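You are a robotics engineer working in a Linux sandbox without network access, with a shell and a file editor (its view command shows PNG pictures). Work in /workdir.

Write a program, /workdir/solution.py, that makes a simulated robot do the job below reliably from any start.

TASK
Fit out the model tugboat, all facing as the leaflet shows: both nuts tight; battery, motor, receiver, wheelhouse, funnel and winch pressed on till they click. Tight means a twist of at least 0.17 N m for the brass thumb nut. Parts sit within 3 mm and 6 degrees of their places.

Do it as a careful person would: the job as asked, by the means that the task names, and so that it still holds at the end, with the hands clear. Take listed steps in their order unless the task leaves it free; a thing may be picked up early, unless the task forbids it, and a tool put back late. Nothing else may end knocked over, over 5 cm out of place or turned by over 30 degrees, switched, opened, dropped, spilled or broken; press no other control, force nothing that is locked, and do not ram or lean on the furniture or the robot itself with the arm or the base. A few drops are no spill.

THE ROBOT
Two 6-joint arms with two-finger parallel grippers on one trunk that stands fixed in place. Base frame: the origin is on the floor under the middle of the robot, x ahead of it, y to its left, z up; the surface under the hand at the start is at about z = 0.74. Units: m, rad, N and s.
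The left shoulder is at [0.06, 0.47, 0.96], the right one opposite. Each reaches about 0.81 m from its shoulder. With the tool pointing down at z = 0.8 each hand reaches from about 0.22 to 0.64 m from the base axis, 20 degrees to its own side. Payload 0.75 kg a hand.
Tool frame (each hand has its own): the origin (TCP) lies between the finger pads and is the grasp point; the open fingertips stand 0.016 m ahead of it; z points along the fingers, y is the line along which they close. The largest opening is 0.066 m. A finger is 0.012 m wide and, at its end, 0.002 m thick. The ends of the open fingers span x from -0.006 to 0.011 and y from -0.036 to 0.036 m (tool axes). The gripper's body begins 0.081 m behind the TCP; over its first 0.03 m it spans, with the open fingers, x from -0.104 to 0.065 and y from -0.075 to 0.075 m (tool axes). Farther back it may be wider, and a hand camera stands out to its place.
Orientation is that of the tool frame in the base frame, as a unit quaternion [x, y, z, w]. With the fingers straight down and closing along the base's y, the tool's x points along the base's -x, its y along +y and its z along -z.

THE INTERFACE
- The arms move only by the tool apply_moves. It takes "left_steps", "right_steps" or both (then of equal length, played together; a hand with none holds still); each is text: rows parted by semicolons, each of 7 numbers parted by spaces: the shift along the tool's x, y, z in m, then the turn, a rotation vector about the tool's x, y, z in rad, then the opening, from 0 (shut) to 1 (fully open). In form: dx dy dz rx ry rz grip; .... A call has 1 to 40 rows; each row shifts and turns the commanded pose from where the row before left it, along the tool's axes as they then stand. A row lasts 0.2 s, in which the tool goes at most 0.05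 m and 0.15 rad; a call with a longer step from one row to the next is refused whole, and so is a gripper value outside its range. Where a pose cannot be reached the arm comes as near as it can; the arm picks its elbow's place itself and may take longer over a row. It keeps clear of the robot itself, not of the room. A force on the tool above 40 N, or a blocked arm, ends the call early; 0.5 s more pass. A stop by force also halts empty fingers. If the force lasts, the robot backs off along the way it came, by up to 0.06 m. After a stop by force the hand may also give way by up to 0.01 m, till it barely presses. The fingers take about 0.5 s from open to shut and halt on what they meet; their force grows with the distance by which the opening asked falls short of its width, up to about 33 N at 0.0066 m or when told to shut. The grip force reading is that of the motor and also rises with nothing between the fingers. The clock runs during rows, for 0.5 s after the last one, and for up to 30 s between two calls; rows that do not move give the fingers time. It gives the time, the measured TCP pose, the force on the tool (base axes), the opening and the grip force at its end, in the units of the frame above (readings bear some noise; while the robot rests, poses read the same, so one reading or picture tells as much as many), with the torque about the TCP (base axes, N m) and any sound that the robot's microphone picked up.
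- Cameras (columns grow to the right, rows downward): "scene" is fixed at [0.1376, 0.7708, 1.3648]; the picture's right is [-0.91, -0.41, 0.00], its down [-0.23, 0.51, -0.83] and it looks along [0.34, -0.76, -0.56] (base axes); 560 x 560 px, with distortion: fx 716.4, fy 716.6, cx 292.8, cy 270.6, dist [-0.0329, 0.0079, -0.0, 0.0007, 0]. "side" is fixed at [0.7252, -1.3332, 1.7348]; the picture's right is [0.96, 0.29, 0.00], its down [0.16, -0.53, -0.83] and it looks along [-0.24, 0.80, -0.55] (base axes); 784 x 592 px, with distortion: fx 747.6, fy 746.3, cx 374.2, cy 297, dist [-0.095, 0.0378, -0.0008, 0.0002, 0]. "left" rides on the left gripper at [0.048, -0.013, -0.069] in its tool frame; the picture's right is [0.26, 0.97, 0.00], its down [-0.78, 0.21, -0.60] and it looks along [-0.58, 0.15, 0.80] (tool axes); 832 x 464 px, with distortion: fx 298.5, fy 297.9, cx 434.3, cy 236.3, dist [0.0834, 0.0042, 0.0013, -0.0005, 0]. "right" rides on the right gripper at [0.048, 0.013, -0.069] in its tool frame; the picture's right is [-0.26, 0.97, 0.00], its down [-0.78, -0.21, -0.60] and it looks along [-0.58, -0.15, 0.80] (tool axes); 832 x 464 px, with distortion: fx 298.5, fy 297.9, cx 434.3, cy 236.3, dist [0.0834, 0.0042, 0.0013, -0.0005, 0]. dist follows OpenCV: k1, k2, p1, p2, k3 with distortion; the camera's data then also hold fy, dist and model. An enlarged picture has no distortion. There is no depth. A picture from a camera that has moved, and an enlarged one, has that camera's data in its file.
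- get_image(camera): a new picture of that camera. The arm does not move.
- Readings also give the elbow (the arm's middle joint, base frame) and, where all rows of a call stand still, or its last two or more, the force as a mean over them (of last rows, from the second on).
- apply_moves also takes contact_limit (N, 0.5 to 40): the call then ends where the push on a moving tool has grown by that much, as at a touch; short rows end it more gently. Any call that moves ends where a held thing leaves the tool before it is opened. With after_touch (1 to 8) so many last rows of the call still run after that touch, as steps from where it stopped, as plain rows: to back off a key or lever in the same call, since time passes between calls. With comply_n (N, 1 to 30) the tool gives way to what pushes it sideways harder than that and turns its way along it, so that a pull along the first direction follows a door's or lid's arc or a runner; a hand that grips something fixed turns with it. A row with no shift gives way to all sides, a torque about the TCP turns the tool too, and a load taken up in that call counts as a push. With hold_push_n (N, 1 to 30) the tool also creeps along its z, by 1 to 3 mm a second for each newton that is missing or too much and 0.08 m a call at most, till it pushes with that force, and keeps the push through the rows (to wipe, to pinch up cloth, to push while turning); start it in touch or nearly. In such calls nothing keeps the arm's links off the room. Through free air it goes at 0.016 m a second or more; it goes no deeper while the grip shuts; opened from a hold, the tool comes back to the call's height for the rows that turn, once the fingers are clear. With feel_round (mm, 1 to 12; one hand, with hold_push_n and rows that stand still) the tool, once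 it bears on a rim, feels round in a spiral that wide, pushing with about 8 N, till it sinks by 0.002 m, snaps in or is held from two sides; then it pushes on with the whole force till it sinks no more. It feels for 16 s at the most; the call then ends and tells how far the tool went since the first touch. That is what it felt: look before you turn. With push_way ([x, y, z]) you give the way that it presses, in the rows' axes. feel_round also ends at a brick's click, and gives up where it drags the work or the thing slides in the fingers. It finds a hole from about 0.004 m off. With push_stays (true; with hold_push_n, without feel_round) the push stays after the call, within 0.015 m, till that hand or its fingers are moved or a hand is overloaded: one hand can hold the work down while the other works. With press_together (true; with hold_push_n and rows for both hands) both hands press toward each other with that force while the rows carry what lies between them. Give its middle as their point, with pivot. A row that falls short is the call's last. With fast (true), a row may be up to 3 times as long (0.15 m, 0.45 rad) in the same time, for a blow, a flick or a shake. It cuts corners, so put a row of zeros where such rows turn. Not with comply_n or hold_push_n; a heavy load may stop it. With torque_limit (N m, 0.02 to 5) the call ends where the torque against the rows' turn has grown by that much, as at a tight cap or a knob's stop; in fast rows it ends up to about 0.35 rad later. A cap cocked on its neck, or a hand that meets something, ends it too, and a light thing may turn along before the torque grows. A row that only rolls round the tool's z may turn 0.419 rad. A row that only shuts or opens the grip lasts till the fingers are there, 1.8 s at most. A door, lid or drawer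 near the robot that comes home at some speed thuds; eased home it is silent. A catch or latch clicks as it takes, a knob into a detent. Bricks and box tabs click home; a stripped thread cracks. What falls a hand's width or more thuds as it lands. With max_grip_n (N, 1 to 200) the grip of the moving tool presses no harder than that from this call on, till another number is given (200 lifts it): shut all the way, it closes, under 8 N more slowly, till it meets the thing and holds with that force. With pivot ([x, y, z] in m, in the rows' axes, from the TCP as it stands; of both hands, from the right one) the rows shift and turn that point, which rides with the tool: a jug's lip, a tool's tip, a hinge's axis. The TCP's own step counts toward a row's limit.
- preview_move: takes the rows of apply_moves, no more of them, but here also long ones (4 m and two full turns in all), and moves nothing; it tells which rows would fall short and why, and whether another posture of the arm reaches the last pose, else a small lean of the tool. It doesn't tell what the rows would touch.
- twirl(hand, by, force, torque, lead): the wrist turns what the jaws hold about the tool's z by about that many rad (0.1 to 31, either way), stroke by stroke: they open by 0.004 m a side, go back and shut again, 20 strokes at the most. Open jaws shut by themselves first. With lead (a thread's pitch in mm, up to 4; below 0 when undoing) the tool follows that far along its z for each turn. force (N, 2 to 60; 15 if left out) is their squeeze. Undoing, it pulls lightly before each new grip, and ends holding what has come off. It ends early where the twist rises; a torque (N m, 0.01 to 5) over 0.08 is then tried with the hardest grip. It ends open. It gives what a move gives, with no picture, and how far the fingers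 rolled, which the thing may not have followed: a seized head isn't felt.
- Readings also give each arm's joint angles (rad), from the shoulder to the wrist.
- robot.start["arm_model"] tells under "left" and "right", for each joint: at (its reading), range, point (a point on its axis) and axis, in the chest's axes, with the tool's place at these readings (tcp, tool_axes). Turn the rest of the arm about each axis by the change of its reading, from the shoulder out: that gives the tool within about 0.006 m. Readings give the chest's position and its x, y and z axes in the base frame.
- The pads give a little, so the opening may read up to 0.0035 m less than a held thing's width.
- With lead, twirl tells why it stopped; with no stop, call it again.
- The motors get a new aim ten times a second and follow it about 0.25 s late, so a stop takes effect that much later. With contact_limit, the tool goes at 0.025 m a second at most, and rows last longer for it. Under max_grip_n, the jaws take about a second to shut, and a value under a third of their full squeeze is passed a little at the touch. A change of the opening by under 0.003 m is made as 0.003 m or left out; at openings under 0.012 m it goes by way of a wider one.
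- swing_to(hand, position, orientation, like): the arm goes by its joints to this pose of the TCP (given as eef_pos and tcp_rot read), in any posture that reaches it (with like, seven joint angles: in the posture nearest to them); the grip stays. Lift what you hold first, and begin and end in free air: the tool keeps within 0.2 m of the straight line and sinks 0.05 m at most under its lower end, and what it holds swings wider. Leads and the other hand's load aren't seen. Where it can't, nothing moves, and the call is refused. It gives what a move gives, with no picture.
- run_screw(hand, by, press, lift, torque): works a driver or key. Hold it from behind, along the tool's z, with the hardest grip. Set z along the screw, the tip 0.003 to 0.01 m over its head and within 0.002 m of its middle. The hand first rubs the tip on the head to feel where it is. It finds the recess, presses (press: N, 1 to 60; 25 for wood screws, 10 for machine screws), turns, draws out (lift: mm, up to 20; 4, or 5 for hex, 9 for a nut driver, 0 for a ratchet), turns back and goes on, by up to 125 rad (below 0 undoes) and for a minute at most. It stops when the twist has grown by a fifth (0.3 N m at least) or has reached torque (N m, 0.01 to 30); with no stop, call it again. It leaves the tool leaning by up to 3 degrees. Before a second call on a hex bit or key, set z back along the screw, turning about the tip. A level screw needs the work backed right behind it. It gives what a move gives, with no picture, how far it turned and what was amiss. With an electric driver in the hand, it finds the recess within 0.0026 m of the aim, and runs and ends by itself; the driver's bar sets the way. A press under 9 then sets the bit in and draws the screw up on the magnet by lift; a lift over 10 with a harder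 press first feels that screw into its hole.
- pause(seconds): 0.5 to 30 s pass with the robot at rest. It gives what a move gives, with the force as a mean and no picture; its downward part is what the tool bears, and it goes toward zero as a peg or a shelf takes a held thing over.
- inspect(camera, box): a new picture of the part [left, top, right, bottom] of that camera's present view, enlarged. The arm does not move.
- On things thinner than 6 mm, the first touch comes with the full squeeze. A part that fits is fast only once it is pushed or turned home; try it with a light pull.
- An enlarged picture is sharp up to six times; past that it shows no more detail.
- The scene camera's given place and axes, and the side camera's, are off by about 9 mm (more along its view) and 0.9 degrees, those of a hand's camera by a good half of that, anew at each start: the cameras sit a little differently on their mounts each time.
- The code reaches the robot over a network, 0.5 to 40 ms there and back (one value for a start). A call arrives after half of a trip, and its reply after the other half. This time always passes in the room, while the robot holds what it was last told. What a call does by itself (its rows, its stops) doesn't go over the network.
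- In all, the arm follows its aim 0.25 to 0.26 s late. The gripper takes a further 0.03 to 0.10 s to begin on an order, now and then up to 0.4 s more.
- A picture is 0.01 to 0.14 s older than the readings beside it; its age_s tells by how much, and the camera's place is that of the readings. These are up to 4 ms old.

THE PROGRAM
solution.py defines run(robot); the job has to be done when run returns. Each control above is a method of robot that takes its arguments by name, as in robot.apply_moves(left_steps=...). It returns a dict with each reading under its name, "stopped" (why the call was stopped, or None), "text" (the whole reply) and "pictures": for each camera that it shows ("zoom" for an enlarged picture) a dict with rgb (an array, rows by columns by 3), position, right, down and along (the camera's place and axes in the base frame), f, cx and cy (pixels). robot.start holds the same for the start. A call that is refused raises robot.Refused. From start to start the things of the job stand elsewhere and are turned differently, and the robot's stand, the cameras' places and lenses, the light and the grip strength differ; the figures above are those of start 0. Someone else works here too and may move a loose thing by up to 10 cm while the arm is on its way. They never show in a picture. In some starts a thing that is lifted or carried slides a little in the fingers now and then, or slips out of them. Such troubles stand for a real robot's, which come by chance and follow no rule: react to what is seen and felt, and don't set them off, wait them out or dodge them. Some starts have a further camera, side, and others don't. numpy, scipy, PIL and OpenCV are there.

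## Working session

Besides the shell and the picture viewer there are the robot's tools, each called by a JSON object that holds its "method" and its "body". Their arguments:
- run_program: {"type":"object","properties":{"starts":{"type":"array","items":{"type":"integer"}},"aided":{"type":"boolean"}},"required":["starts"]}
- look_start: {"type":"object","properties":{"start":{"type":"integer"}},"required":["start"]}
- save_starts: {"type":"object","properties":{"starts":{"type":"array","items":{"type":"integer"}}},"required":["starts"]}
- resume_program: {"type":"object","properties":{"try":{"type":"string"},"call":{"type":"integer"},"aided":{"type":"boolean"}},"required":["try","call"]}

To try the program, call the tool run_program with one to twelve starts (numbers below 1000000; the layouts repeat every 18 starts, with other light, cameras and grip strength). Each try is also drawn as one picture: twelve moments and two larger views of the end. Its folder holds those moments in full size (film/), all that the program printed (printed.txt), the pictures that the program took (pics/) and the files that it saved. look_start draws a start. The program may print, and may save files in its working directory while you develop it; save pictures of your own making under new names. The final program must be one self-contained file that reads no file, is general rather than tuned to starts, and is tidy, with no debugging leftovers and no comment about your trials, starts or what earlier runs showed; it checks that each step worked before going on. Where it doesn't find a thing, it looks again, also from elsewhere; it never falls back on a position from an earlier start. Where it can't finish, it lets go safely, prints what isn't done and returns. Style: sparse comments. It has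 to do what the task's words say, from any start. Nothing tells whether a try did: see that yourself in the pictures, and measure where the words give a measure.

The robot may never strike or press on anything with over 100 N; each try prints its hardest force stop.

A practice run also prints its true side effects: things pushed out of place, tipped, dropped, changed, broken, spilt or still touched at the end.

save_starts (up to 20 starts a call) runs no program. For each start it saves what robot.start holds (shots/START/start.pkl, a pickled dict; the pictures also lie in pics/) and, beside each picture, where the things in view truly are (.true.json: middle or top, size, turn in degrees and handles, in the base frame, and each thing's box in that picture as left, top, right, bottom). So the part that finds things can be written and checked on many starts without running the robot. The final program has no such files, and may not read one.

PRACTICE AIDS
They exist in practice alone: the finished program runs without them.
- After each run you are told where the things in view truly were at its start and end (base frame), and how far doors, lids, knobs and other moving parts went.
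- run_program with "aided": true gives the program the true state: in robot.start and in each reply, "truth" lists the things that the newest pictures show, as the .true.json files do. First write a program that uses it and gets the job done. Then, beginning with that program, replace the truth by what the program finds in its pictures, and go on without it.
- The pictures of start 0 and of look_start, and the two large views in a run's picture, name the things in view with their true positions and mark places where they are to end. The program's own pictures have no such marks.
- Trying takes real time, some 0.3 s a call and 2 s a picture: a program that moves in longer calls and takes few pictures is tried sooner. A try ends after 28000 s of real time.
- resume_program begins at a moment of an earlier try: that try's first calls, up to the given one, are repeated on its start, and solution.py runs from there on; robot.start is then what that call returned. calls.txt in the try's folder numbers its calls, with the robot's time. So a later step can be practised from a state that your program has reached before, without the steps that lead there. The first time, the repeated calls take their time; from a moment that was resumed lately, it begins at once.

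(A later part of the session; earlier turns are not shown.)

```bash
cd /workdir; wc -l src/*.py dev/*.py; cat src/a_math.py src/b_model.py src/c_gripper.py src/d_chain.py
```

```text
    89 src/a_math.py
   327 src/b_model.py
    58 src/c_gripper.py
    95 src/d_chain.py
    88 src/e_calib.py
    71 src/f_boat.py
    70 src/g_parts.py
   181 src/h_arm.py
   114 src/i_find.py
   190 src/ia_recognise.py
   210 src/j_plan.py
   153 src/k_scene.py
   270 src/l_hands.py
   133 src/m_job.py
    42 dev/cap.py
    10 dev/d1.py
    14 dev/d2.py
    13 dev/d3.py
    22 dev/d4.py
     7 dev/d5.py
    15 dev/d6.py
     8 dev/d7.py
    12 dev/d8.py
    54 dev/deckfit.py
     6 dev/ed.py
    62 dev/exp.py
    17 dev/f1.py
     6 dev/f2.py
    14 dev/f3.py
     6 dev/f4.py
    38 dev/fingerfit.py
    89 dev/harness.py
    18 dev/hf2.py
    52 dev/hullfit.py
    40 dev/kfit.py
    45 dev/kin.py
    62 dev/lib.py
    58 dev/partfit.py
    25 dev/plot.py
     4 dev/r1.py
    30 dev/sfm.py
     8 dev/t1.py
    48 dev/t2.py
    11 dev/t3.py
    29 dev/t4.py
    21 dev/t5.py
    25 dev/t6.py
    15 dev/t7.py
    21 dev/t8.py
     7 dev/t9.py
  3003 total
import copy
import functools
import itertools

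import cv2
import numpy as np
from scipy.spatial import ConvexHull
from scipy.spatial.transform import Rotation

MM = 1e-3
DEG = np.pi / 180
UP = np.array([0.0, 0.0, 1.0])


# ---------------------------------------------------------------- poses

def rot(v):
    return cv2.Rodrigues(np.asarray(v, float))[0]


def rotvec(R):
    return Rotation.from_matrix(R).as_rotvec()


def turn_onto(a, b):
    """The least turn that brings the direction a onto b."""
    axis = np.cross(a, b) + [0, 1e-12, 0]
    return rot(axis / norm(axis) * np.arctan2(norm(axis), np.dot(a, b)))


def pose(R=None, p=(0, 0, 0)):
    T = np.eye(4)
    if R is not None:
        T[:3, :3] = R
    T[:3, 3] = p
    return T


def shift(x, y, z):
    return pose(None, (x, y, z))


def flat(p, yaw=0.0):
    return pose(rot(UP * yaw), p)


def inv(T):
    return pose(T[:3, :3].T, -T[:3, :3].T @ T[:3, 3])


def apply(T, P):
    return np.asarray(P) @ T[:3, :3].T + T[:3, 3]


def nudge(T, d):
    return T @ pose(rot(d[3:]), d[:3])


def gap(A, B):
    """The shift and turn, in A's axes, that lead from A to B."""
    D = inv(A) @ B
    return np.r_[D[:3, 3], rotvec(D[:3, :3])]


def skew(v):
    return np.array([[0, -v[2], v[1]], [v[2], 0, -v[0]], [-v[1], v[0], 0]])


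def adjoint(T):
    """Carries a small motion given in T's axes over to the axes that T is given in."""
    R = T[:3, :3]
    return np.block([[R, skew(T[:3, 3]) @ R], [np.zeros((3, 3)), R]])


def yaw_of(T):
    return np.arctan2(T[1, 0] - T[0, 1], T[0, 0] + T[1, 1])


def wrap(a):
    return (a + np.pi) % (2 * np.pi) - np.pi


def norm(v):
    return np.linalg.norm(v, axis=-1)


def spread(*sigmas):
    """Covariance of a pose from three deviations in mm and three in degrees."""
    return np.diag(np.square(np.array(sigmas) * [MM, MM, MM, DEG, DEG, DEG]))


# ---------------------------------------------------------------- shapes

TABLE_GREY, DARK, BLACK, FLOOR = (135, 135, 140), (30, 30, 28), (48, 48, 52), (218, 216, 205)
FRAME, BRASS, STEEL, LEAD = (160, 160, 155), (195, 140, 25), (170, 165, 158), (122, 122, 126)
GREEN, CREAM, WHITE, WOOD = (88, 128, 98), (245, 232, 195), (232, 225, 208), (150, 100, 52)
RED, YELLOW, BLUE, ORANGE = (185, 42, 38), (222, 178, 28), (52, 84, 185), (200, 105, 45)
ROPE, HULL_RED, LINING, DOOR = (205, 165, 105), (160, 58, 52), (235, 215, 175), (80, 45, 28)


def box(x0, x1, y0, y1, z0, z1, bevel=0.0):
    corners = np.array(list(itertools.product((x0, x1), (y0, y1), (z0, z1))), float)
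    if not bevel:
        return corners
    inward = np.sign(corners.mean(0) - corners) * bevel
    return np.vstack([corners + inward * (1 - axis) for axis in np.eye(3)])


def circle(centre, r, axis=2, n=24):
    a = np.arange(n) * 2 * np.pi / n
    return np.roll(np.c_[r * np.cos(a), r * np.sin(a), 0 * a], axis + 1, 1) + centre


def lathe(centre, profile, axis=2, n=24):
    return np.vstack([circle(np.eye(3)[axis] * h + centre, r, axis, n) for r, h in profile])


def block(x0, x1, width, z0, z1, bevel):
    return np.vstack([box(x0, x1, -width, width, z0, z1 - bevel),
                      box(x0 + bevel, x1 - bevel, bevel - width, width - bevel, z1, z1)[::2]])


def roller(z, r, a, b, bevel, axis, n=24):
    return lathe((0, 0, z), [(r - bevel, a), (r, a + bevel), (r, b - bevel), (r - bevel, b)], axis, n)


def drum(r, z0, z1):
    return lathe((0, 0, 0), [(r, z0), (r, z1)], n=32)


def level(outline, z):
    return np.c_[outline, np.full(len(outline), z)]


def paint(colour, *solids):
    return [(s, colour) for s in solids]


class Model:
    """Coloured convex solids and closed lines on them, given in mm. Blanks have no edges of their own."""

    skin = 0.0

    def __init__(self, solids=(), lines=(), blanks=()):
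        self.painted, self.solids = solids, [points * MM for points, _ in (*solids, *blanks)]
        self.facets, tones, ends, faces = [], [], [], []
        count = 0
        for k, (points, colour) in enumerate((*solids, *blanks)):
            hull = ConvexHull(points * MM)
            eq = hull.equations
            self.facets.append(eq[np.unique(np.round(eq, 6), axis=0, return_index=True)[1]])
            tones.append(np.log(np.outer(0.72 + 0.28 * self.facets[-1][:, 2], colour) + 24))
            if k >= len(solids):
                continue
            for f, side in itertools.product(range(len(eq)), range(3)):
                g = hull.neighbors[f, side]
                if f < g and eq[f, :3] @ eq[g, :3] < 0.9995:
                    ends.append(np.delete(hull.simplices[f], side) + count)
                    faces.append((eq[f, :3], eq[g, :3]))
            count += len(points)
        for line in lines:
            n = len(line)
            for i in range(n if n > 2 else 1):
                ends.append((count + i, count + (i + 1) % n))
                faces.append(np.zeros((2, 3)))
            count += n
        self.points = np.vstack([*(s for s, _ in solids), *lines, np.zeros((0, 3))]) * MM
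        self.ends = np.array(ends, int).reshape(-1, 2)
        self.faces = np.array(faces).reshape(-1, 2, 3)
        self.smooth = (self.faces[:, 0] * self.faces[:, 1]).sum(1) > 0.8
        self.planes = np.vstack(self.facets).astype(np.float32)
        self.first = np.cumsum([0, *map(len, self.facets[:-1])])
        self.tones = np.vstack(tones)
        self.low = np.array([s.min(0) for s in self.solids])
        self.high = np.array([s.max(0) for s in self.solids])

    def moved(self, T):
        return Model([(apply(T, points * MM) / MM, colour) for points, colour in self.painted])

    def entry(self, eye, P, skin=0.0):
        """How far along the way from eye to each of P (1 at P) the model is met, and on which face."""
        best, face = np.full(len(P), np.inf), np.zeros(len(P), int)
        way = P - eye
        with np.errstate(divide='ignore', invalid='ignore'):
            enter, leave = 0, np.inf
            for axis, step in enumerate((1 / way.T).astype(np.float32)):
                a = (self.low[:, axis, None] - skin - eye[axis]).astype(np.float32) * step
                b = (self.high[:, axis, None] + skin - eye[axis]).astype(np.float32) * step
                enter, leave = np.maximum(enter, np.minimum(a, b)), np.minimum(leave, np.maximum(a, b))
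            near = enter <= leave
            for k in np.flatnonzero(near.any(1)):
                rays = np.flatnonzero(near[k])
                planes = self.facets[k]
                slope = way[rays] @ planes[:, :3].T
                t = (skin - planes[:, :3] @ eye - planes[:, 3]) / slope
                front = np.where(slope < 0, t, 0)
                enter = front.max(1)
                hit = (enter < np.where(slope >= 0, t, np.inf).min(1)) & (enter < best[rays])
                best[rays[hit]], face[rays[hit]] = enter[hit], self.first[k] + front[hit].argmax(1)
        return best, face

    def relief(self):
        """Level distances from the model and all that it overhangs, for each mm of height."""
        corner = np.r_[self.low.min(0)[:2] - 25 * MM, 0]
        size = ((self.high.max(0) - corner) / MM).astype(int) + [26, 26, 2]
        P = corner + level(np.indices(size[:2]).reshape(2, -1).T, 0) * MM
        height = (200 * (1 - self.entry(UP * 200, P)[0])).reshape(size[:2])
        layers = [cv2.distanceTransform(np.uint8(height < z * MM), cv2.DIST_L2, 5) for z in range(size[2])]
        return corner, (np.minimum(np.dstack(layers), 25) - 0.5) * MM

    def room(self, P):
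        corner, grid = self.relief
        cell = np.clip(np.round((P - corner) / MM).astype(int), 0, np.array(grid.shape) - 1)
        return grid[cell[..., 0], cell[..., 1], cell[..., 2]]


# ---------------------------------------------------------------- pictures

class View:
    def __init__(self, picture):
        self.rgb = np.ascontiguousarray(picture['rgb'])
        self.size = np.array(self.rgb.shape[1::-1])
        self.focal = np.array([picture['f'], picture.get('fy', picture['f'])])
        self.centre = np.array([picture['cx'], picture['cy']]) - 0.5
        self.dist = np.array(picture.get('dist', np.zeros(5)), float)
        axes = np.array([picture['right'], picture['down'], picture['along']]).T
        self.given = pose(Rotation.from_matrix(axes).as_matrix(), picture['position'])

    def project(self, X):
        z = np.maximum(X[..., 2], 1e-3)
        x, y = np.clip(X[..., 0] / z, -3, 3), np.clip(X[..., 1] / z, -3, 3)
        k1, k2, p1, p2, k3 = self.dist
        r = x * x + y * y
        g = 1 + r * (k1 + r * (k2 + r * k3))
        uv = np.stack([x * g + 2 * p1 * x * y + p2 * (r + 2 * x * x),
                       y * g + 2 * p2 * x * y + p1 * (r + 2 * y * y)], -1)
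        return uv * self.focal + self.centre

    def rays(self, uv):
        uv = (np.asarray(uv, float).reshape(-1, 1, 2) - self.centre) / self.focal
        xy = cv2.undistortPoints(uv, np.eye(3), self.dist)[:, 0]
        return np.c_[xy, np.ones(len(xy))]

    def inside(self, uv, border=3):
        return ((uv > border) & (uv < self.size - 1 - border)).all(-1)

    @functools.lru_cache(6)
    def blurred(self, sigma):
        return cv2.GaussianBlur(np.log(self.rgb.astype(np.float32) + 24), (0, 0), sigma)

    @functools.lru_cache(4)
    def field(self, sigma):
        """Edges as vectors of doubled angle, of length near 1 where they are distinct."""
        if sigma:
            return cv2.GaussianBlur(self.field(0), (0, 0), sigma) * max(1, sigma / 1.6)
        gx = cv2.Sobel(self.blurred(1.2), cv2.CV_32F, 1, 0, scale=1 / 8)
        gy = cv2.Sobel(self.blurred(1.2), cv2.CV_32F, 0, 1, scale=1 / 8)
        xx, yy, xy = (gx * gx).sum(2), (gy * gy).sum(2), (gx * gy).sum(2)
        return np.dstack([xx - yy, 2 * xy]) / (xx + yy + 0.035 ** 2)[..., None]


def sample(image, uv):
    """Values of an image at points of any array shape."""
    flat_uv = uv.reshape(-1, 2).astype(np.float32)
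    padded = np.resize(flat_uv, (len(flat_uv) // 512 + 1, 512, 2))
    out = cv2.remap(image, padded, None, cv2.INTER_LINEAR, borderMode=cv2.BORDER_REPLICATE)
    return out.reshape(-1, *image.shape[2:])[:len(flat_uv)].reshape(*uv.shape[:-1], *image.shape[2:])


def cast(things, X):
    """What the camera's rays through X meet first: depth as a share of X, tone, normal, index."""
    depth, index = np.full(len(X), np.inf), np.full(len(X), -1)
    tone, normal = np.tile(np.log(np.add(TABLE_GREY, 24)), (len(X), 1)), np.zeros((len(X), 3))
    for k, (model, T) in enumerate(things):
        back = inv(T)
        t, face = model.entry(back[:3, 3], apply(back, X), model.skin if k else 0)
        hit = t < depth
        depth[hit], index[hit], tone[hit] = t[hit], k, model.tones[face[hit]]
        normal[hit] = model.planes[face[hit], :3] @ T[:3, :3].T
    return depth, tone, normal, index


class Outline:
    """Points along the edges of a model that a view shows, with the change of tone due across each.
    T is the model's pose in the camera's axes; others are further (model, pose) pairs in sight."""

    def __init__(self, model, view, T, others=(), pitch=6.0, border=3):
        self.view = view
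        a, b = model.points[model.ends[:, 0]], model.points[model.ends[:, 1]]
        facing = np.einsum('efk,ek->ef', model.faces, inv(T)[:3, 3] - a) >= 0
        shown = np.where(model.smooth, facing[:, 0] != facing[:, 1], facing.any(1))
        length = norm(view.project(apply(T, a)) - view.project(apply(T, b)))
        total = np.cumsum(np.minimum(length, 3000) * shown / pitch)
        marks = np.arange(0.5, total[-1])
        self.edge = np.searchsorted(total, marks)
        self.t = (total[self.edge] - marks) / np.diff(total, prepend=0)[self.edge]
        self.P = b[self.edge] + (a - b)[self.edge] * self.t[:, None]
        self.along = ((b - a) / norm(b - a)[:, None])[self.edge]
        self.step = np.zeros_like(self.P)
        X = apply(T, self.P)
        self.keep(view.inside(view.project(X), border) & (X[:, 2] > 0.02))
        X = apply(T, self.P)
        across = np.cross(self.along @ T[:3, :3].T, X)
        across *= (0.8 * X[:, 2] / view.focal[0] / (norm(across) + 1e-12))[:, None]
        depth, tone, normal, index = (v.reshape(2, len(X), *v.shape[1:]) for v in
                                      cast([(model, T), *others], np.vstack([X - across, X + across])))
        self.step = (tone[1] - tone[0]) * np.where((index < 0).any(0), 0.6, 1)[:, None]
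        near = 1 - 3 / view.focal[0] - 0.3 * MM / X[:, 2]
        free = (depth.max(0) > near) & ((depth > near) | (index == 0)).all(0)
        seam = (norm(self.step) < 1e-3) & (norm(normal[0] - normal[1]) < 0.3) & (index[0] == index[1])
        self.keep(free & ~seam & (index == 0).any(0))

    def keep(self, which):
        self.edge, self.t, self.P = self.edge[which], self.t[which], self.P[which]
        self.along, self.step = self.along[which], self.step[which]

    def place(self, T):
        uv = self.view.project(apply(T, self.P))
        d = self.view.project(apply(T, self.P + self.along * 1e-4)) - uv
        d /= norm(d)[:, None] + 1e-12
        return uv, d[:, ::-1] * [1, -1]

    def slopes(self, T, uv, normal):
        """Pixels that each point moves across its edge for a shift along the model's axes."""
        steps = self.view.project(apply(T, self.P[:, None] + np.eye(3) * 1e-5)) - uv[:, None]
        return np.einsum('nak,nk->na', steps, normal) / 1e-5

    def measure(self, uv, normal, reach):
        """Offsets and strengths of the edges found across each point."""
        step = max(1.0, reach / 12)
        s = np.arange(-np.ceil(reach / step) - 2, np.ceil(reach / step) + 3) * step
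        tangent = normal[:, ::-1] * [1, -1]
        grid = (uv[:, None, None] + s[:, None, None] * normal[:, None, None]
                + np.array([-2.0, 0, 2.0])[:, None] * tangent[:, None, None])
        profile = sample(self.view.blurred(0.8 if step < 1.5 else 1.6), grid).mean(2)
        change = profile[:, 2:] - profile[:, :-2]
        g = norm(change) * self.view.inside(grid[:, 1:-1, 1], 1)
        due = norm(self.step)[:, None]
        agree = np.einsum('nsc,nc->ns', change, self.step) / (norm(change) * due + 1e-9)
        trust = 1 - np.minimum(due / 0.35, 0.95) * np.clip(0.6 - agree, 0, 1)
        left, mid, right = g[:, :-2], g[:, 1:-1], g[:, 2:]
        peak = (mid > left) & (mid >= right)
        offset = s[2:-2] + step * np.where(peak, (left - right) / (2 * (left + right - 2 * mid) - 1e-9), 0)
        return offset, peak * trust[:, 1:-1] * mid ** 2 / (mid ** 2 + 0.09 ** 2)


def associate(offset, strength, moved, sigma):
    """Residual and weight of each point, from the likeliest of its edges."""
    r = offset - moved[:, None]
    likely = strength / (1 + (r / sigma) ** 2) ** 2
    best = likely.argmax(1)[:, None]
    return np.take_along_axis(r, best, 1)[:, 0], np.take_along_axis(likely, best, 1)[:, 0]


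class Fit:
    def __init__(self, T, info, support, count):
        self.T, self.info, self.support, self.count = T, info, support, count


def fit(model, views, T, cov, others=(), reaches=(12, 6, 3), prior=None):
    """Settles a model on the edges in views taken from one place."""
    prior = T if prior is None else prior
    stiffness = np.linalg.inv(cov)
    info, support, count = np.zeros((6, 6)), 0.0, 0
    for reach in reaches:
        J, offset, strength = [], [], []
        for view in views:
            line = Outline(model, view, T, others)
            if len(line.P) < 4:
                continue
            uv, normal = line.place(T)
            g = line.slopes(T, uv, normal)
            J.append(np.c_[g, np.cross(line.P, g)])
            o, s = line.measure(uv, normal, reach)
            offset.append(o)
            strength.append(s)
        if not J:
            return Fit(T, np.zeros((6, 6)), 0.0, 0)
        J, offset, strength = np.vstack(J), np.vstack(offset), np.vstack(strength)
        d, away = np.zeros(6), gap(prior, T)
        for sigma in np.geomspace(reach * 0.7, max(reach * 0.25, 0.9), 8):
            r, w = associate(offset, strength, J @ d, sigma)
            scale = 1 / (8 * max(sigma, 1.0) ** 2)
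            info = scale * (J.T * w) @ J
            d += np.linalg.solve(info + stiffness, scale * (J.T * w) @ r - stiffness @ (away + d))
        T = nudge(T, d)
        support, count = associate(offset, strength, J @ d, 2.0)[1].mean(), len(J)
    return Fit(T, info, support, count)


def slide(model, view, T, radius, others=(), turns=(0,), scales=(1,), sigma=2.5, keep=3):
    """The best places for a model's outline as the camera swivels and rolls: (score, pose) pairs."""
    line = Outline(model, view, T, others, pitch=7.0, border=-radius / 2)
    if len(line.P) < 6:
        return []
    line.keep(np.unique(np.linspace(0, len(line.P) - 1, 260).astype(int)))
    middle = apply(T, line.P).mean(0)
    sight = middle / norm(middle)
    step = max(1, int(sigma))
    ticks = np.arange(-(int(radius) // step), int(radius) // step + 1) * step
    pad = int(2 * radius) + 40
    field = cv2.copyMakeBorder(view.field(sigma), pad, pad, pad, pad, cv2.BORDER_CONSTANT)
    found = []
    for turn, scale in itertools.product(turns, scales):
        S = pose(rot(sight * turn), middle * (scale - 1)) @ T
        uv, n = line.place(S)
        doubled = np.c_[n[:, 0] ** 2 - n[:, 1] ** 2, 2 * n[:, 0] * n[:, 1]].astype(np.float32)
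        corner = np.clip(np.round(uv).astype(int) + pad + ticks[0], 0, view.size + 2 * pad - 2 * ticks[-1] - 1)
        span = 2 * ticks[-1] + 1
        score = sum(field[v:v + span:step, u:u + span:step] @ w for (u, v), w in zip(corner, doubled)) / len(uv)
        peaks = np.argwhere(score >= cv2.dilate(score, np.ones((5, 5))))
        for i, j in peaks[np.argsort(-score[tuple(peaks.T)])[:keep]]:
            aim = view.rays(view.project(middle) + [ticks[j], ticks[i]])[0]
            found.append((score[i, j], pose(rot(np.cross(sight, aim / norm(aim)))) @ S))
    return sorted(found, key=lambda f: -f[0])[:keep]


# ---------------------------------------------------------------- the gripper (tool axes, mm)

TIP = np.array([2.5, 0.0, 16.0]) * MM


def finger_section(z):
    d = 16 - z
    return np.array([(x, y, z) for x in (-2.53 - 0.3562 * d, 7.53 + 0.1942 * d)
                     for y in (0.098 * d, min(1.8 + 0.454 * d, 26))])


def finger_solids(width):
    one = [np.vstack([finger_section(16), finger_section(-34)]),
           np.vstack([finger_section(-34), finger_section(-46)]),
           np.vstack([finger_section(-46), box(-28, 24, 6, 26, -76, -56)]),
           lathe((17.5, 0, -54), [(11, 6), (11, 26)], axis=1, n=12)]
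    return [(s + [0, width / MM / 2, 0]) * [1, side, 1] for side in (1, -1) for s in one]


@functools.lru_cache(32)
def fingers(width):
    """The fingers as the hand's camera sees them."""
    solids = finger_solids(width)
    lines = [wedge[[i, j]] for wedge in solids[::4] for i, j in ((0, 4), (2, 6), (3, 7), (0, 2), (2, 3))]
    model = Model(lines=lines, blanks=paint(DARK, *solids))
    model.skin = 0.5 * MM
    return model


def surface(solid, spacing):
    points = []
    for a, b, c in solid[ConvexHull(solid).simplices]:
        n = int(max(norm(a - b), norm(a - c), norm(b - c)) / spacing) + 1
        points += [a + ((b - a) * i + (c - a) * j) / n for i in range(n + 1) for j in range(n + 1 - i)]
    points = np.vstack([solid, points])
    return points[np.unique(np.round(points / spacing), axis=0, return_index=True)[1]]


FINGER_POINTS = np.vstack([surface(s, 5 if k == 0 else 10) for k, s in enumerate(finger_solids(0)[:4])]) * MM
BODY_POINTS = np.vstack([surface(s, 18) for s in (box(-22, 22, -75, 75, -104, -81), box(40, 70, -28, 28, -104, -58),
                                                  box(-115, 60, -35, 35, -140, -100), drum(35, -235, -140))]) * MM


PAD_POINTS = np.array([(x, 0, z) for z in np.arange(16, -40, -2.0)
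                       for x in np.linspace(*finger_section(z)[[0, 2], 0] + [-1.5, 1.5], 9)]) * MM


def span(model, T):
    """The opening at which the fingers of a tool at T meet a model."""
    slant = 0.098 * (TIP[2] - PAD_POINTS[:, 2])
    return sum((100 * (1 - model.entry(apply(T, (0, side * 100, 0)), apply(T, PAD_POINTS))[0]) - slant).max() for side in (1, -1))


def hand_points(width):
    one = FINGER_POINTS + [0, width / 2, 0]
    return np.vstack([one, one * [1, -1, 1], BODY_POINTS])


# ---------------------------------------------------------------- arm geometry

def turns_about(axis, angle):
    i, j = (axis + 1) % 3, (axis + 2) % 3
    R = np.zeros((*np.shape(angle), 3, 3))
    R[..., axis, axis] = 1
    R[..., i, i] = R[..., j, j] = np.cos(angle)
    R[..., j, i] = np.sin(angle)
    R[..., i, j] = -np.sin(angle)
    return R


class Chain:
    """Waist, shoulder, elbow, forearm roll, wrist bend and wrist roll; all at 0, the arm lies along x."""

    AXES = (2, 1, 1, 0, 1, 0)
    MARGINS = np.array([0.1, 0.015, 0.1, 0.15, 0.12, 0.15])
    TOOL = np.array([[0.0, 0, 1], [0, 1, 0], [-1, 0, 0]])

    def __init__(self, model, chest):
        moving = np.ptp(model['range'], axis=1) > 0.1
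        point, axis, at, limits = (np.array(model[k])[moving] for k in ('point', 'axis', 'at', 'range'))
        self.shoulder = point[1] + chest
        self.links = np.array([0, norm(point[2] - point[1]), norm(point[4] - point[2]), 0,
                               norm(model['tcp'] - point[4]), 0])
        self.reach = self.links[1] + self.links[2] - 0.011
        q = self.angles(pose(np.array(model['tool_axes']).T, np.add(model['tcp'], chest)))
        sense = np.sign((self.frames(q)[1] * axis).sum(1))
        limits = np.sort(q[:, None] + sense[:, None] * (limits - at[:, None]))
        limits[5] -= 2 * np.pi * np.round(limits[5].mean() / (2 * np.pi))
        self.limits = limits

    def frames(self, q):
        """The tool's pose, and each joint's axis and place."""
        R, p, axes, places = np.eye(3), self.shoulder, [], []
        for k, axis in enumerate(self.AXES):
            R = R @ turns_about(axis, q[..., k])
            axes.append(R[..., axis])
            places.append(p + 0 * axes[-1])
            p = p + R[..., 0] * self.links[k]
        T = np.tile(np.eye(4), (*q.shape[:-1], 1, 1))
        T[..., :3, :3], T[..., :3, 3] = R @ self.TOOL, p
        return T, np.stack(axes, -2), np.stack(places, -2)

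    def tool(self, q):
        return self.frames(q)[0]

    def slopes(self, q):
        """The tool's motion in its own axes for a turn of each joint."""
        T, axes, places = self.frames(q)
        return np.c_[np.cross(axes, T[:3, 3] - places) @ T[:3, :3], axes @ T[:3, :3]].T

    def angles(self, T):
        """Joint angles with the elbow up and the wrist bent down; a straight arm where T is too far."""
        a, b = self.links[1:3]
        w = T[..., :3, 3] - T[..., :3, 2] * self.links[4] - self.shoulder
        d = np.clip(norm(w), 0.05, a + b - 1e-9)
        waist = np.arctan2(w[..., 1], w[..., 0])
        shoulder = np.arctan2(-w[..., 2], norm(w[..., :2])) - np.arccos((a * a + d * d - b * b) / (2 * a * d))
        elbow = np.arccos((d * d - a * a - b * b) / (2 * a * b))
        M = turns_about(1, -shoulder - elbow) @ turns_about(2, -waist) @ T[..., :3, :3] @ self.TOOL.T
        return np.stack([waist, shoulder, elbow, np.arctan2(M[..., 1, 0], -M[..., 2, 0]),
                         np.arccos(np.clip(M[..., 0, 0], -1, 1)), np.arctan2(M[..., 0, 1], M[..., 0, 2])], -1)

    def slack(self, T):
        """How far the wrist stays inside its reach."""
        return self.reach - norm(T[..., :3, 3] - T[..., :3, 2] * self.links[4] - self.shoulder)

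    def allows(self, T, give=0.0):
        q, margins = self.angles(T), self.MARGINS * (1 - give / 3)
        inside = (q > self.limits[:, 0] + margins) & (q < self.limits[:, 1] - margins)
        return (self.slack(T) >= -3 * MM * give) & inside.all(-1)

    def within(self, T):
        """Poses drawn in, on the level, as far as the reach demands."""
        w = T[..., :3, 3] - T[..., :3, 2] * self.links[4] - self.shoulder
        room = np.sqrt(np.maximum((self.reach + 0.005) ** 2 - w[..., 2] ** 2, 0.01))
        T = T.copy()
        T[..., :2, 3] -= w[..., :2] * np.maximum(1 - room / norm(w[..., :2]), 0)[..., None]
        return T

    def between(self, A, B, s):
        """Poses on a straight way from A to B on which the wrist rolls within its range."""
        T = A + s[:, None, None] * (B - A)
        T[:, :3, 2] /= norm(T[:, :3, 2])[:, None]
        q = self.angles(self.within(T))
        q[:, 5] = (1 - s) * self.angles(A)[5] + s * self.angles(B)[5]
        return self.tool(q)

    def loads(self, q):
        """Rough torques of the hand's weight on the three wrist joints."""
        T, axes, places = self.frames(q)
        return axes[3:] @ np.cross(apply(T, (-0.005, 0, -0.11)) - places[4], -8 * UP)
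```

```bash
cd /workdir; cat src/f_boat.py src/g_parts.py src/h_arm.py
```

```text
# ---------------------------------------------------------------- the boat (mm, x toward the stern)

TABLE = 0.74
HALF_OUTLINE = np.array([(-168, 0), (-165.5, 6.3), (-158.3, 16.5), (-146.7, 27.7), (-132.9, 37.4), (-115.5, 45.9),
                         (-98.2, 51.4), (-75.3, 55.1), (-52.3, 56), (86.6, 56), (103, 54.6), (122.2, 48.9),
                         (137.1, 40.1), (148, 29.9), (156.6, 15.4), (159.2, 0)])
OUTLINE = np.vstack([HALF_OUTLINE, HALF_OUTLINE[-2:0:-1] * [1, -1]])
FLOOR_Z, RIM_Z, STUD_X, STUD_TOP, PLATE_Z, ROOF_Z = 38, 82, 125, 96, 3, 21


def inset(outline, d):
    t = np.roll(outline, -1, 0) - outline
    n = t[:, ::-1] * [1, -1] / norm(t)[:, None]
    m = n + np.roll(n, 1, 0)
    return outline + d * m / norm(m)[:, None]


def walls(*rings):
    return [np.vstack([level(ring[[k - 1, k]], z) for ring, z in rings]) for k in range(len(OUTLINE))]


def cradle(x, y, length, width, top, arm):
    out = []
    for s in (-1, 1):
        out.append(box(x + s * length, x + s * (length + 2.9), y - width - 2.9, y + width + 2.9, FLOOR_Z, top))
        out += [box(x + s * (length - arm), x + s * length, y + r * width, y + r * (width + 2.9), FLOOR_Z, top)
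                for r in (-1, 1)]
    return out


def key(x, length, width, foot, top, bevel=0.9):
    return np.vstack([box(x - length, x + length, -width, width, foot, top - bevel),
                      box(x - length + bevel, x + length - bevel, bevel - width, width - bevel, top, top)[::2]])


def peg(x, y, r, foot, top, bevel=0.9, n=24):
    return lathe((x, y, 0), [(r, foot), (r, top - bevel), (r - bevel, top)], n=n)


def hull_model():
    inner = inset(OUTLINE, 3.3)
    floor, bilge = inner * [0.95, 0.92], OUTLINE * [0.95, 0.92]
    under = inset(floor, -1)
    solids = paint(FRAME, *cradle(-37, 0, 28.5, 15.5, 41.8, 14.3), *cradle(95.1, 20, 12, 6.5, 45.7, 6))
    for s in (-1, 1):
        solids += paint(FRAME, *cradle(-28, s * 34, 22.5, 7.5, 42.8, 11.3))
        solids += paint(FLOOR, lathe((s * STUD_X, 0, 0), [(7, FLOOR_Z), (7, RIM_Z)]))
        solids += paint(STEEL, peg(s * STUD_X, 0, 3, RIM_Z, STUD_TOP, 1))
        solids += paint(BRASS, peg(-19, s * 6, 1.9, FLOOR_Z, 45.5, n=12))
    solids += paint(BLACK, key(-91, 2.85, 8.85, FLOOR_Z, 43.7), key(37, 8.85, 4.85, FLOOR_Z, 43.7))
    solids += paint(BRASS, np.vstack([circle((72.8, 0, 50.1), 2.7, 0, 12), circle((115.4, 0, 38.2), 2.7, 0, 12)]))
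    solids += paint(WOOD, box(-133, 128, -58, 58, 0, 9.2))
    blanks = paint(FLOOR, np.vstack([level(under, FLOOR_Z), level(floor, FLOOR_Z - 1)]))
    blanks += paint(HULL_RED, np.vstack([level(bilge, FLOOR_Z - 0.5), level(OUTLINE * [0.85, 0.6], 16)]))
    blanks += paint(BLACK, *walls((OUTLINE, RIM_Z), (inner, RIM_Z), (bilge, FLOOR_Z), (under, FLOOR_Z)))
    blanks += paint(LINING, *walls((inner, RIM_Z - 0.05), (floor, FLOOR_Z), (under, FLOOR_Z)))
    return Model(solids, [level(OUTLINE, RIM_Z), level(inner, RIM_Z), level(floor, FLOOR_Z)], blanks)


def deck_model():
    outer, inner = inset(OUTLINE, -0.4), inset(OUTLINE, 2.6)
    solids = paint(CREAM, box(-75, 69, -22, 22, PLATE_Z - 1, ROOF_Z), key(-51, 9.4, 6.3, ROOF_Z, 29, 0.2),
                   peg(3, 0, 4.3, ROOF_Z, 29, 0.2), key(49.3, 2.6, 7.6, ROOF_Z, 29, 0.2))
    for s in (-1, 1):
        solids += paint(DARK, *[lathe((x, 0, 14.4), [(2.7, s * 21), (2.7, s * 22.4)], 1, 12) for x in range(-58, 53, 22)])
        solids += paint(BLACK, lathe((s * STUD_X, 0, 0), [(3.25, PLATE_Z - 0.2), (3.25, PLATE_Z + 0.02)]))
    blanks = paint(GREEN, np.vstack([level(outer, 0), level(outer, PLATE_Z)]))
    blanks += paint(BLACK, *walls((outer, PLATE_Z), (inner, PLATE_Z), (outer, 8.8), (inner, 8.8)))
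    return Model(solids, [level(outer, 8.8), level(inner, 8.8), level(inner, PLATE_Z), level(outer, 0)], blanks)


# ---------------------------------------------------------------- the parts (mm, z from the foot)

def wheelhouse_solids():
    solids = paint(WHITE, box(-19, 19, -19, 19, 0, 32.3), block(-21.6, 21.6, 21.6, 32.3, 35, 1.5))
    solids += paint(BRASS, roller(39.2, 4.3, -15.7, -6.1, 0.6, 0, 12)) + paint(DOOR, box(18, 19.3, -6.1, 6.1, 1.7, 26.3))
    for c in (-11.5, 0, 11.5):
        solids += paint(DARK, box(-19.3, -18, c - 4.5, c + 4.5, 19.3, 28.6),
                        *(box(c - 4.5, c + 4.5, s * 18, s * 19.3, 19.3, 28.6) for s in (-1, 1)))
    return solids


class Kind:
    """A sort of part. Seats are places in the hull's axes; depth is how far it sinks into one.
    A grip is (way of closing in degrees, width, the contact's middle, height of the fingertips).
    Turns are the angles by which it may be turned and look the same."""

    def __init__(self, name, model, seats, depth, grips, turns=(0,), clicks=False):
        self.name, self.model, self.depth, self.clicks = name, model, depth * MM, clicks
        self.seats = [shift(*np.multiply(seat, MM)) for seat in seats]
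        self.grips, self.turns = grips, np.array([flat((0, 0, 0), turn * DEG) for turn in turns])
        self.round = len(turns) > 2
        self.height = model.high[:, 2].max()
        self.crown = UP * 200 * (1 - model.entry(UP * 200, np.zeros((1, 3)))[0])
        self.radius = norm(model.points[:, :2]).max()
        self.shell = surface(model.points, 10 * MM)
        self.middle = np.average((model.low + model.high) / 2, 0, (model.high - model.low).prod(1))

    def rests(self):
        """The poses that the part topples into from each of its six sides, the upright one first."""
        planes, poses = ConvexHull(self.model.points).equations, [np.eye(4)]
        for down in (*np.eye(3), *-np.eye(3)[:2]):
            for _ in range(0 if self.round else 12):
                down = planes[(planes[:, :3] @ down / -(planes[:, :3] @ self.middle + planes[:, 3])).argmax(), :3]
            R = turn_onto(down, -UP)
            poses.append(pose(R, np.r_[-(R @ self.middle)[:2], (self.model.points @ down).max()]))
        return np.array(poses)


HULL = Kind('hull', hull_model(), [], 0, [(90, 5, (x, y, 75), 67) for x in (-22, 18) for y in (-53.6, 53.6)])
ANY_WAY, TOP_Z = range(0, 360, 15), RIM_Z + ROOF_Z
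BAR = Kind('ballast bar', Model(paint(LEAD, block(-22, 22, 7, 0, 16, 1))),
           [(-28, 34, FLOOR_Z), (-28, -34, FLOOR_Z)], 4.8, [(0, 44, (0, 0, 11), 7.5), (90, 14, (0, 0, 10), 5)], (0, 180))
BATTERY = Kind('battery', Model(paint(YELLOW, block(-28, 28, 15, 0, 28.2, 4))
                                + paint(BLACK, block(12.8, 23.2, 15.15, 10.4, 28.35, 4))),
               [(-37, 0, FLOOR_Z)], 3.8, [(90, 30, (0, 0, 16), 8), (0, 56, (0, 0, 16), 8)], clicks=True)
MOTOR = Kind('motor', Model(paint(BLACK, box(-17, 17, -13, 13, 0, 11.3), roller(19, 10.3, -21, -17.5, 0.6, 0))
                            + paint(STEEL, roller(19, 12, -18, 18, 3, 0)) + paint(RED, roller(19, 4.05, 18, 31, 0.7, 0, 12))),
             [(37, 0, FLOOR_Z)], 5.7, [(90, 26, (0, 0, 9), 4), (0, 50, (5, 0, 19), 9)], clicks=True)
SERVO = Kind('servo', Model(paint(BLUE, box(-11.5, 11.5, -6, 6, 0, 21.7), peg(5.5, 0, 4.8, 21.7, 27, 0.6))
                            + paint(WHITE, box(3, 8, -10, 10, 27, 29))),
             [(95.1, 20, FLOOR_Z)], 7.7, [(0, 23, (0, 0, 16), 11), (90, 12, (-6, 0, 15), 10)])
RECEIVER = Kind('receiver', Model(paint(RED, block(-11, 11, 16, 0, 15.6, 1.5)) + paint(BLACK, box(-5.9, 5.9, -9.9, 9.9, 15, 16))),
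                [(-91, 0, FLOOR_Z)], 5.7, [(90, 32, (0, 0, 9), 4), (0, 22, (0, 0, 9), 4)], (0, 180), True)
DECK = Kind('deck', deck_model(), [(0, 0, RIM_Z)], STUD_TOP - RIM_Z, [(90, 44, (0, 0, 14), 7)])
NUT = Kind('thumb nut', Model(paint(BRASS, drum(12.5, 4, 16), drum(7, 0, 4)) + paint(DARK, drum(3.3, 15, 16.02))),
           [(x, 0, RIM_Z + PLATE_Z) for x in (-STUD_X, STUD_X)], STUD_TOP - RIM_Z - PLATE_Z,
           [(90, 25, (0, 0, 10), 5)], ANY_WAY)
WHEELHOUSE = Kind('wheelhouse', Model(wheelhouse_solids()), [(-51, 0, TOP_Z)], 8,
                  [(90, 40, (0, 0, 24), 20), (0, 40, (0, 0, 24), 20)], clicks=True)
FUNNEL = Kind('funnel', Model([(drum(13, a, b), colour) for a, b, colour in
                               ((0, 20, ORANGE), (20, 28, WHITE), (28, 34, ORANGE), (34, 42, BLACK))]),
              [(3, 0, TOP_Z)], 8, [(90, 26, (0, 0, 26), 18)], ANY_WAY, True)
WINCH = Kind('winch', Model(paint(BLACK, box(-10, 10, -14, 14, 0, 9.3), *(lathe((0, 0, 16.8), [(9, s * 9.5), (9, s * 11.5)], 1) for s in (-1, 1)))
                            + paint(ROPE, lathe((0, 0, 16.8), [(6, -9.5), (6, 9.5)], 1))),
             [(49.3, 0, TOP_Z)], 8, [(90, 28, (0, 0, 7), 3.5), (0, 20, (0, 0, 7), 3.5)], (0, 180), True)
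KINDS = (BAR, BATTERY, MOTOR, SERVO, RECEIVER, DECK, NUT, WHEELHOUSE, FUNNEL, WINCH)
SMALL = [kind for kind in KINDS if kind is not DECK]


# ---------------------------------------------------------------- an arm

FULL_OPEN = 0.066
TRAVEL = TABLE + 0.22


class Trouble(Exception):
    pass


class Lost(Trouble):
    def __init__(self, thing):
        super().__init__(f'the {thing.kind.name} is not where it was')
        self.thing = thing


def upright(p, yaw=0.0, pitch=0.0):
    """A tool pose with the fingers down; at yaw 0 the camera is on the robot's side and pitch > 0 lifts it."""
    return pose(rot(UP * yaw) @ np.diag([-1.0, 1, -1]) @ rot([0, pitch, 0]), p)


def plumb(T, p):
    """The tool pose at p with the fingers straight down that is turned most like T."""
    return pose(turn_onto(T[:3, 2], -UP) @ T[:3, :3], p)


def raised(T, dz):
    return shift(0, 0, dz) @ T


def line(A, B, step=0.04, turn=0.12):
    d = gap(A, B)
    n = int(max(norm(d[:3]) / step, norm(d[3:]) / turn)) + 1
    return [nudge(A, d * (i + 1) / n) for i in range(n)]


class Arm:
    """Poses are true ones, except for read (what the motors tell) and aim (what they were told).
    After a push or a stop the aim is adrift: known only roughly."""

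    held, snapped = None, False

    def __init__(self, robot, side):
        self.robot, self.side = robot, side
        self.chain = Chain(robot.start['arm_model'][side], robot.start['chest position'])
        self.note(robot.start)
        self.calibration = Calibration(self.chain, inv(self.read) @ View(robot.start['pictures'][side]).given)
        self.opening = self.width
        self.swing(raised(self.read, 0.01))

    def note(self, reply):
        self.reply = reply
        self.snapped |= 'snap' in reply['text']
        self.read = pose(Rotation.from_quat(reply[self.side + '_tcp_rot']).as_matrix(), reply[self.side + '_eef_pos'])
        self.q = self.chain.angles(self.read)
        self.width = reply[self.side + '_width']
        self.force = np.array(reply.get(self.side + '_mean force', reply[self.side + '_force']))

    @property
    def T(self):
        return self.calibration.tool(self.q)

    def reading_for(self, T):
        return self.chain.tool(self.calibration.reading_for(self.chain.within(T)))

    def aim_for(self, T):
        """The aim that brings the sinking hand to T."""
        read = self.reading_for(T)
        out = read[:2, 3] - self.chain.shoulder[:2]
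        return self.chain.within(shift(*(out * 0.004), 0.012 * norm(out)) @ read)

    def swing(self, aim):
        self.note(self.robot.swing_to(hand=self.side, position=aim[:3, 3].tolist(),
                                      orientation=Rotation.from_matrix(aim[:3, :3]).as_quat().tolist()))
        self.aim, self.adrift = aim, False
        self.check_hold()

    def play(self, aims=(), rest=2, **options):
        """Leads the aim through poses; False if the robot stopped on the way."""
        rows = []
        for aim in aims:
            for T in line(self.aim, aim, 0.048, 0.145):
                rows.append(np.round(gap(self.aim, T), 6))
                self.aim = nudge(self.aim, rows[-1])
        rows += [np.zeros(6)] * rest
        grip = min(self.opening / FULL_OPEN, 1)
        for i in range(0, len(rows), 40):
            text = ';'.join(' '.join(f'{v:.6f}' for v in (*row, grip)) for row in rows[i:i + 40])
            self.note(self.robot.apply_moves(**{self.side + '_steps': text}, **options))
            if self.reply['stopped']:
                self.aim, self.adrift = self.read, True
                break
        self.check_hold()
        return not self.reply['stopped']

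    def check_hold(self):
        thing = self.held
        if thing:
            thing.T = self.T @ self.grip
            if self.width < self.grasp.width - 5 * MM or 'left the tool' in str(self.reply['stopped']):
                self.held, thing.fallen = None, True
                raise Lost(thing)

    def travel(self, T, heights=lambda way: TRAVEL, pace=0.04):
        """Up, across and down to T; heights tells how high each pose of the way across has to be."""
        start = self.T
        turn = np.abs(self.chain.angles(start) - self.chain.angles(T)).max() + norm(start[:3, 2] - T[:3, 2])
        count = int(max(norm(start[:2, 3] - T[:2, 3]) / pace, turn / 0.13)) + 2
        way = self.chain.between(start, T, np.linspace(0, 1, count))
        way[:, 2, 3] = np.maximum(way[:, 2, 3], heights(way))
        if self.adrift:
            self.play(self.chain.within(np.array(line(self.aim, raised(self.aim, way[0, 2, 3] - start[2, 3]), pace))))
            self.swing(self.chain.within(raised(self.read, 0.015)))
            start = self.T
        corners = [start, way[0], *way, way[-1], T]
        if not self.play([self.aim_for(X) for A, B in itertools.pairwise(corners) for X in line(A, B, pace * 1.2, 0.14)]):
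            raise Trouble('the hand met something on its way')

    def descend(self, T):
        self.play(line(self.aim, self.aim_for(T), 0.015))

    def step(self, T, drop, point):
        """Sinks by drop while a point of the hand moves over its place at T. The sticky elbow is spared."""
        now = self.T
        error = gap(now @ point, raised(T, apply(now, point[:3, 3])[2] - apply(T, point[:3, 3])[2]) @ point)
        J = adjoint(inv(point)) @ self.chain.slopes(self.q + self.calibration.x[:6])
        weight = np.linalg.inv(spread(0.4, 0.4, 0.4, 0.6, 0.6, 0.3))
        turn = np.linalg.solve(J.T @ weight @ J + np.diag([0, 0, 0.01 ** -2, 0, 0, 0]), J.T @ weight @ error)
        aim = raised(self.chain.tool(self.chain.angles(self.aim) + 0.8 * turn), -drop)
        return self.play(line(self.aim, self.chain.within(aim), 0.008))

    def lower(self, T, point, tolerance, clear=0.0):
        """Brings the hand down to T in shrinking steps, or till it is held up.
        It stays clear above T while it is far off to the side."""
        owed = 0
        for count in range(12):
            error = (self.T @ point - T @ point)[:3, 3]
            off = max(norm(error[:2]), abs(gap(T, self.T)[5]) * 0.03)
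            log('   lower', np.round(error / MM, 1), np.round(gap(T, self.T)[3:] / DEG, 1), round(owed / MM, 1), self.force[2])
            held_up = owed > 24 * MM or owed > 2 * MM and self.force[2] > 7
            if held_up or error[2] < 1.2 * MM and (off < tolerance or count > 7):
                break
            drop = max(error[2], 0) * (0.55 if error[2] > 4 * MM else 0.9)
            if off > 2.5 * tolerance and count < 5:
                drop = np.clip(0.6 * (error[2] - clear), 0, drop)
            before = self.read[2, 3]
            if not self.step(T, drop, point):
                raise Trouble('the hand met something on its way down')
            owed = 0 if before - self.read[2, 3] > 1.5 * MM else owed + drop

    def unstick(self):
        """The aim at which the shoulder, having last sunk, is about to rise."""
        out = norm(self.read[:2, 3] - self.chain.shoulder[:2])
        return self.chain.tool(self.chain.angles(self.aim) - [0, 0.045 * out, 0.006, 0, 0, 0])

    def rise(self, height, speed=0.012):
        start = self.unstick()
        way = np.array([start, *line(start, raised(start, height), speed)])
        return self.play(self.chain.within(way))

    def push(self, force, aims=(), rest=2, **options):
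        """Bears straight down."""
        self.play(aims, rest, hold_push_n=force, push_way=np.round(-self.T[2, :3], 4).tolist(), **options)
        self.aim, self.adrift = self.read, True

    def roll(self, angle, **options):
        return self.play([self.aim @ flat((0, 0, 0), angle * share / 3) for share in (1, 2, 3)], **options)

    def open(self, opening, **options):
        self.opening = min(opening, FULL_OPEN)
        self.play(rest=3, **options)

    def picture(self, box=None):
        if box is None:
            view = View(self.robot.get_image(camera=self.side)['pictures'][self.side])
        else:
            view = View(self.robot.inspect(camera=self.side, box=[int(v) for v in box])['pictures']['zoom'])
        view.arm, view.width, view.q = self, self.width, self.q
        return view
```

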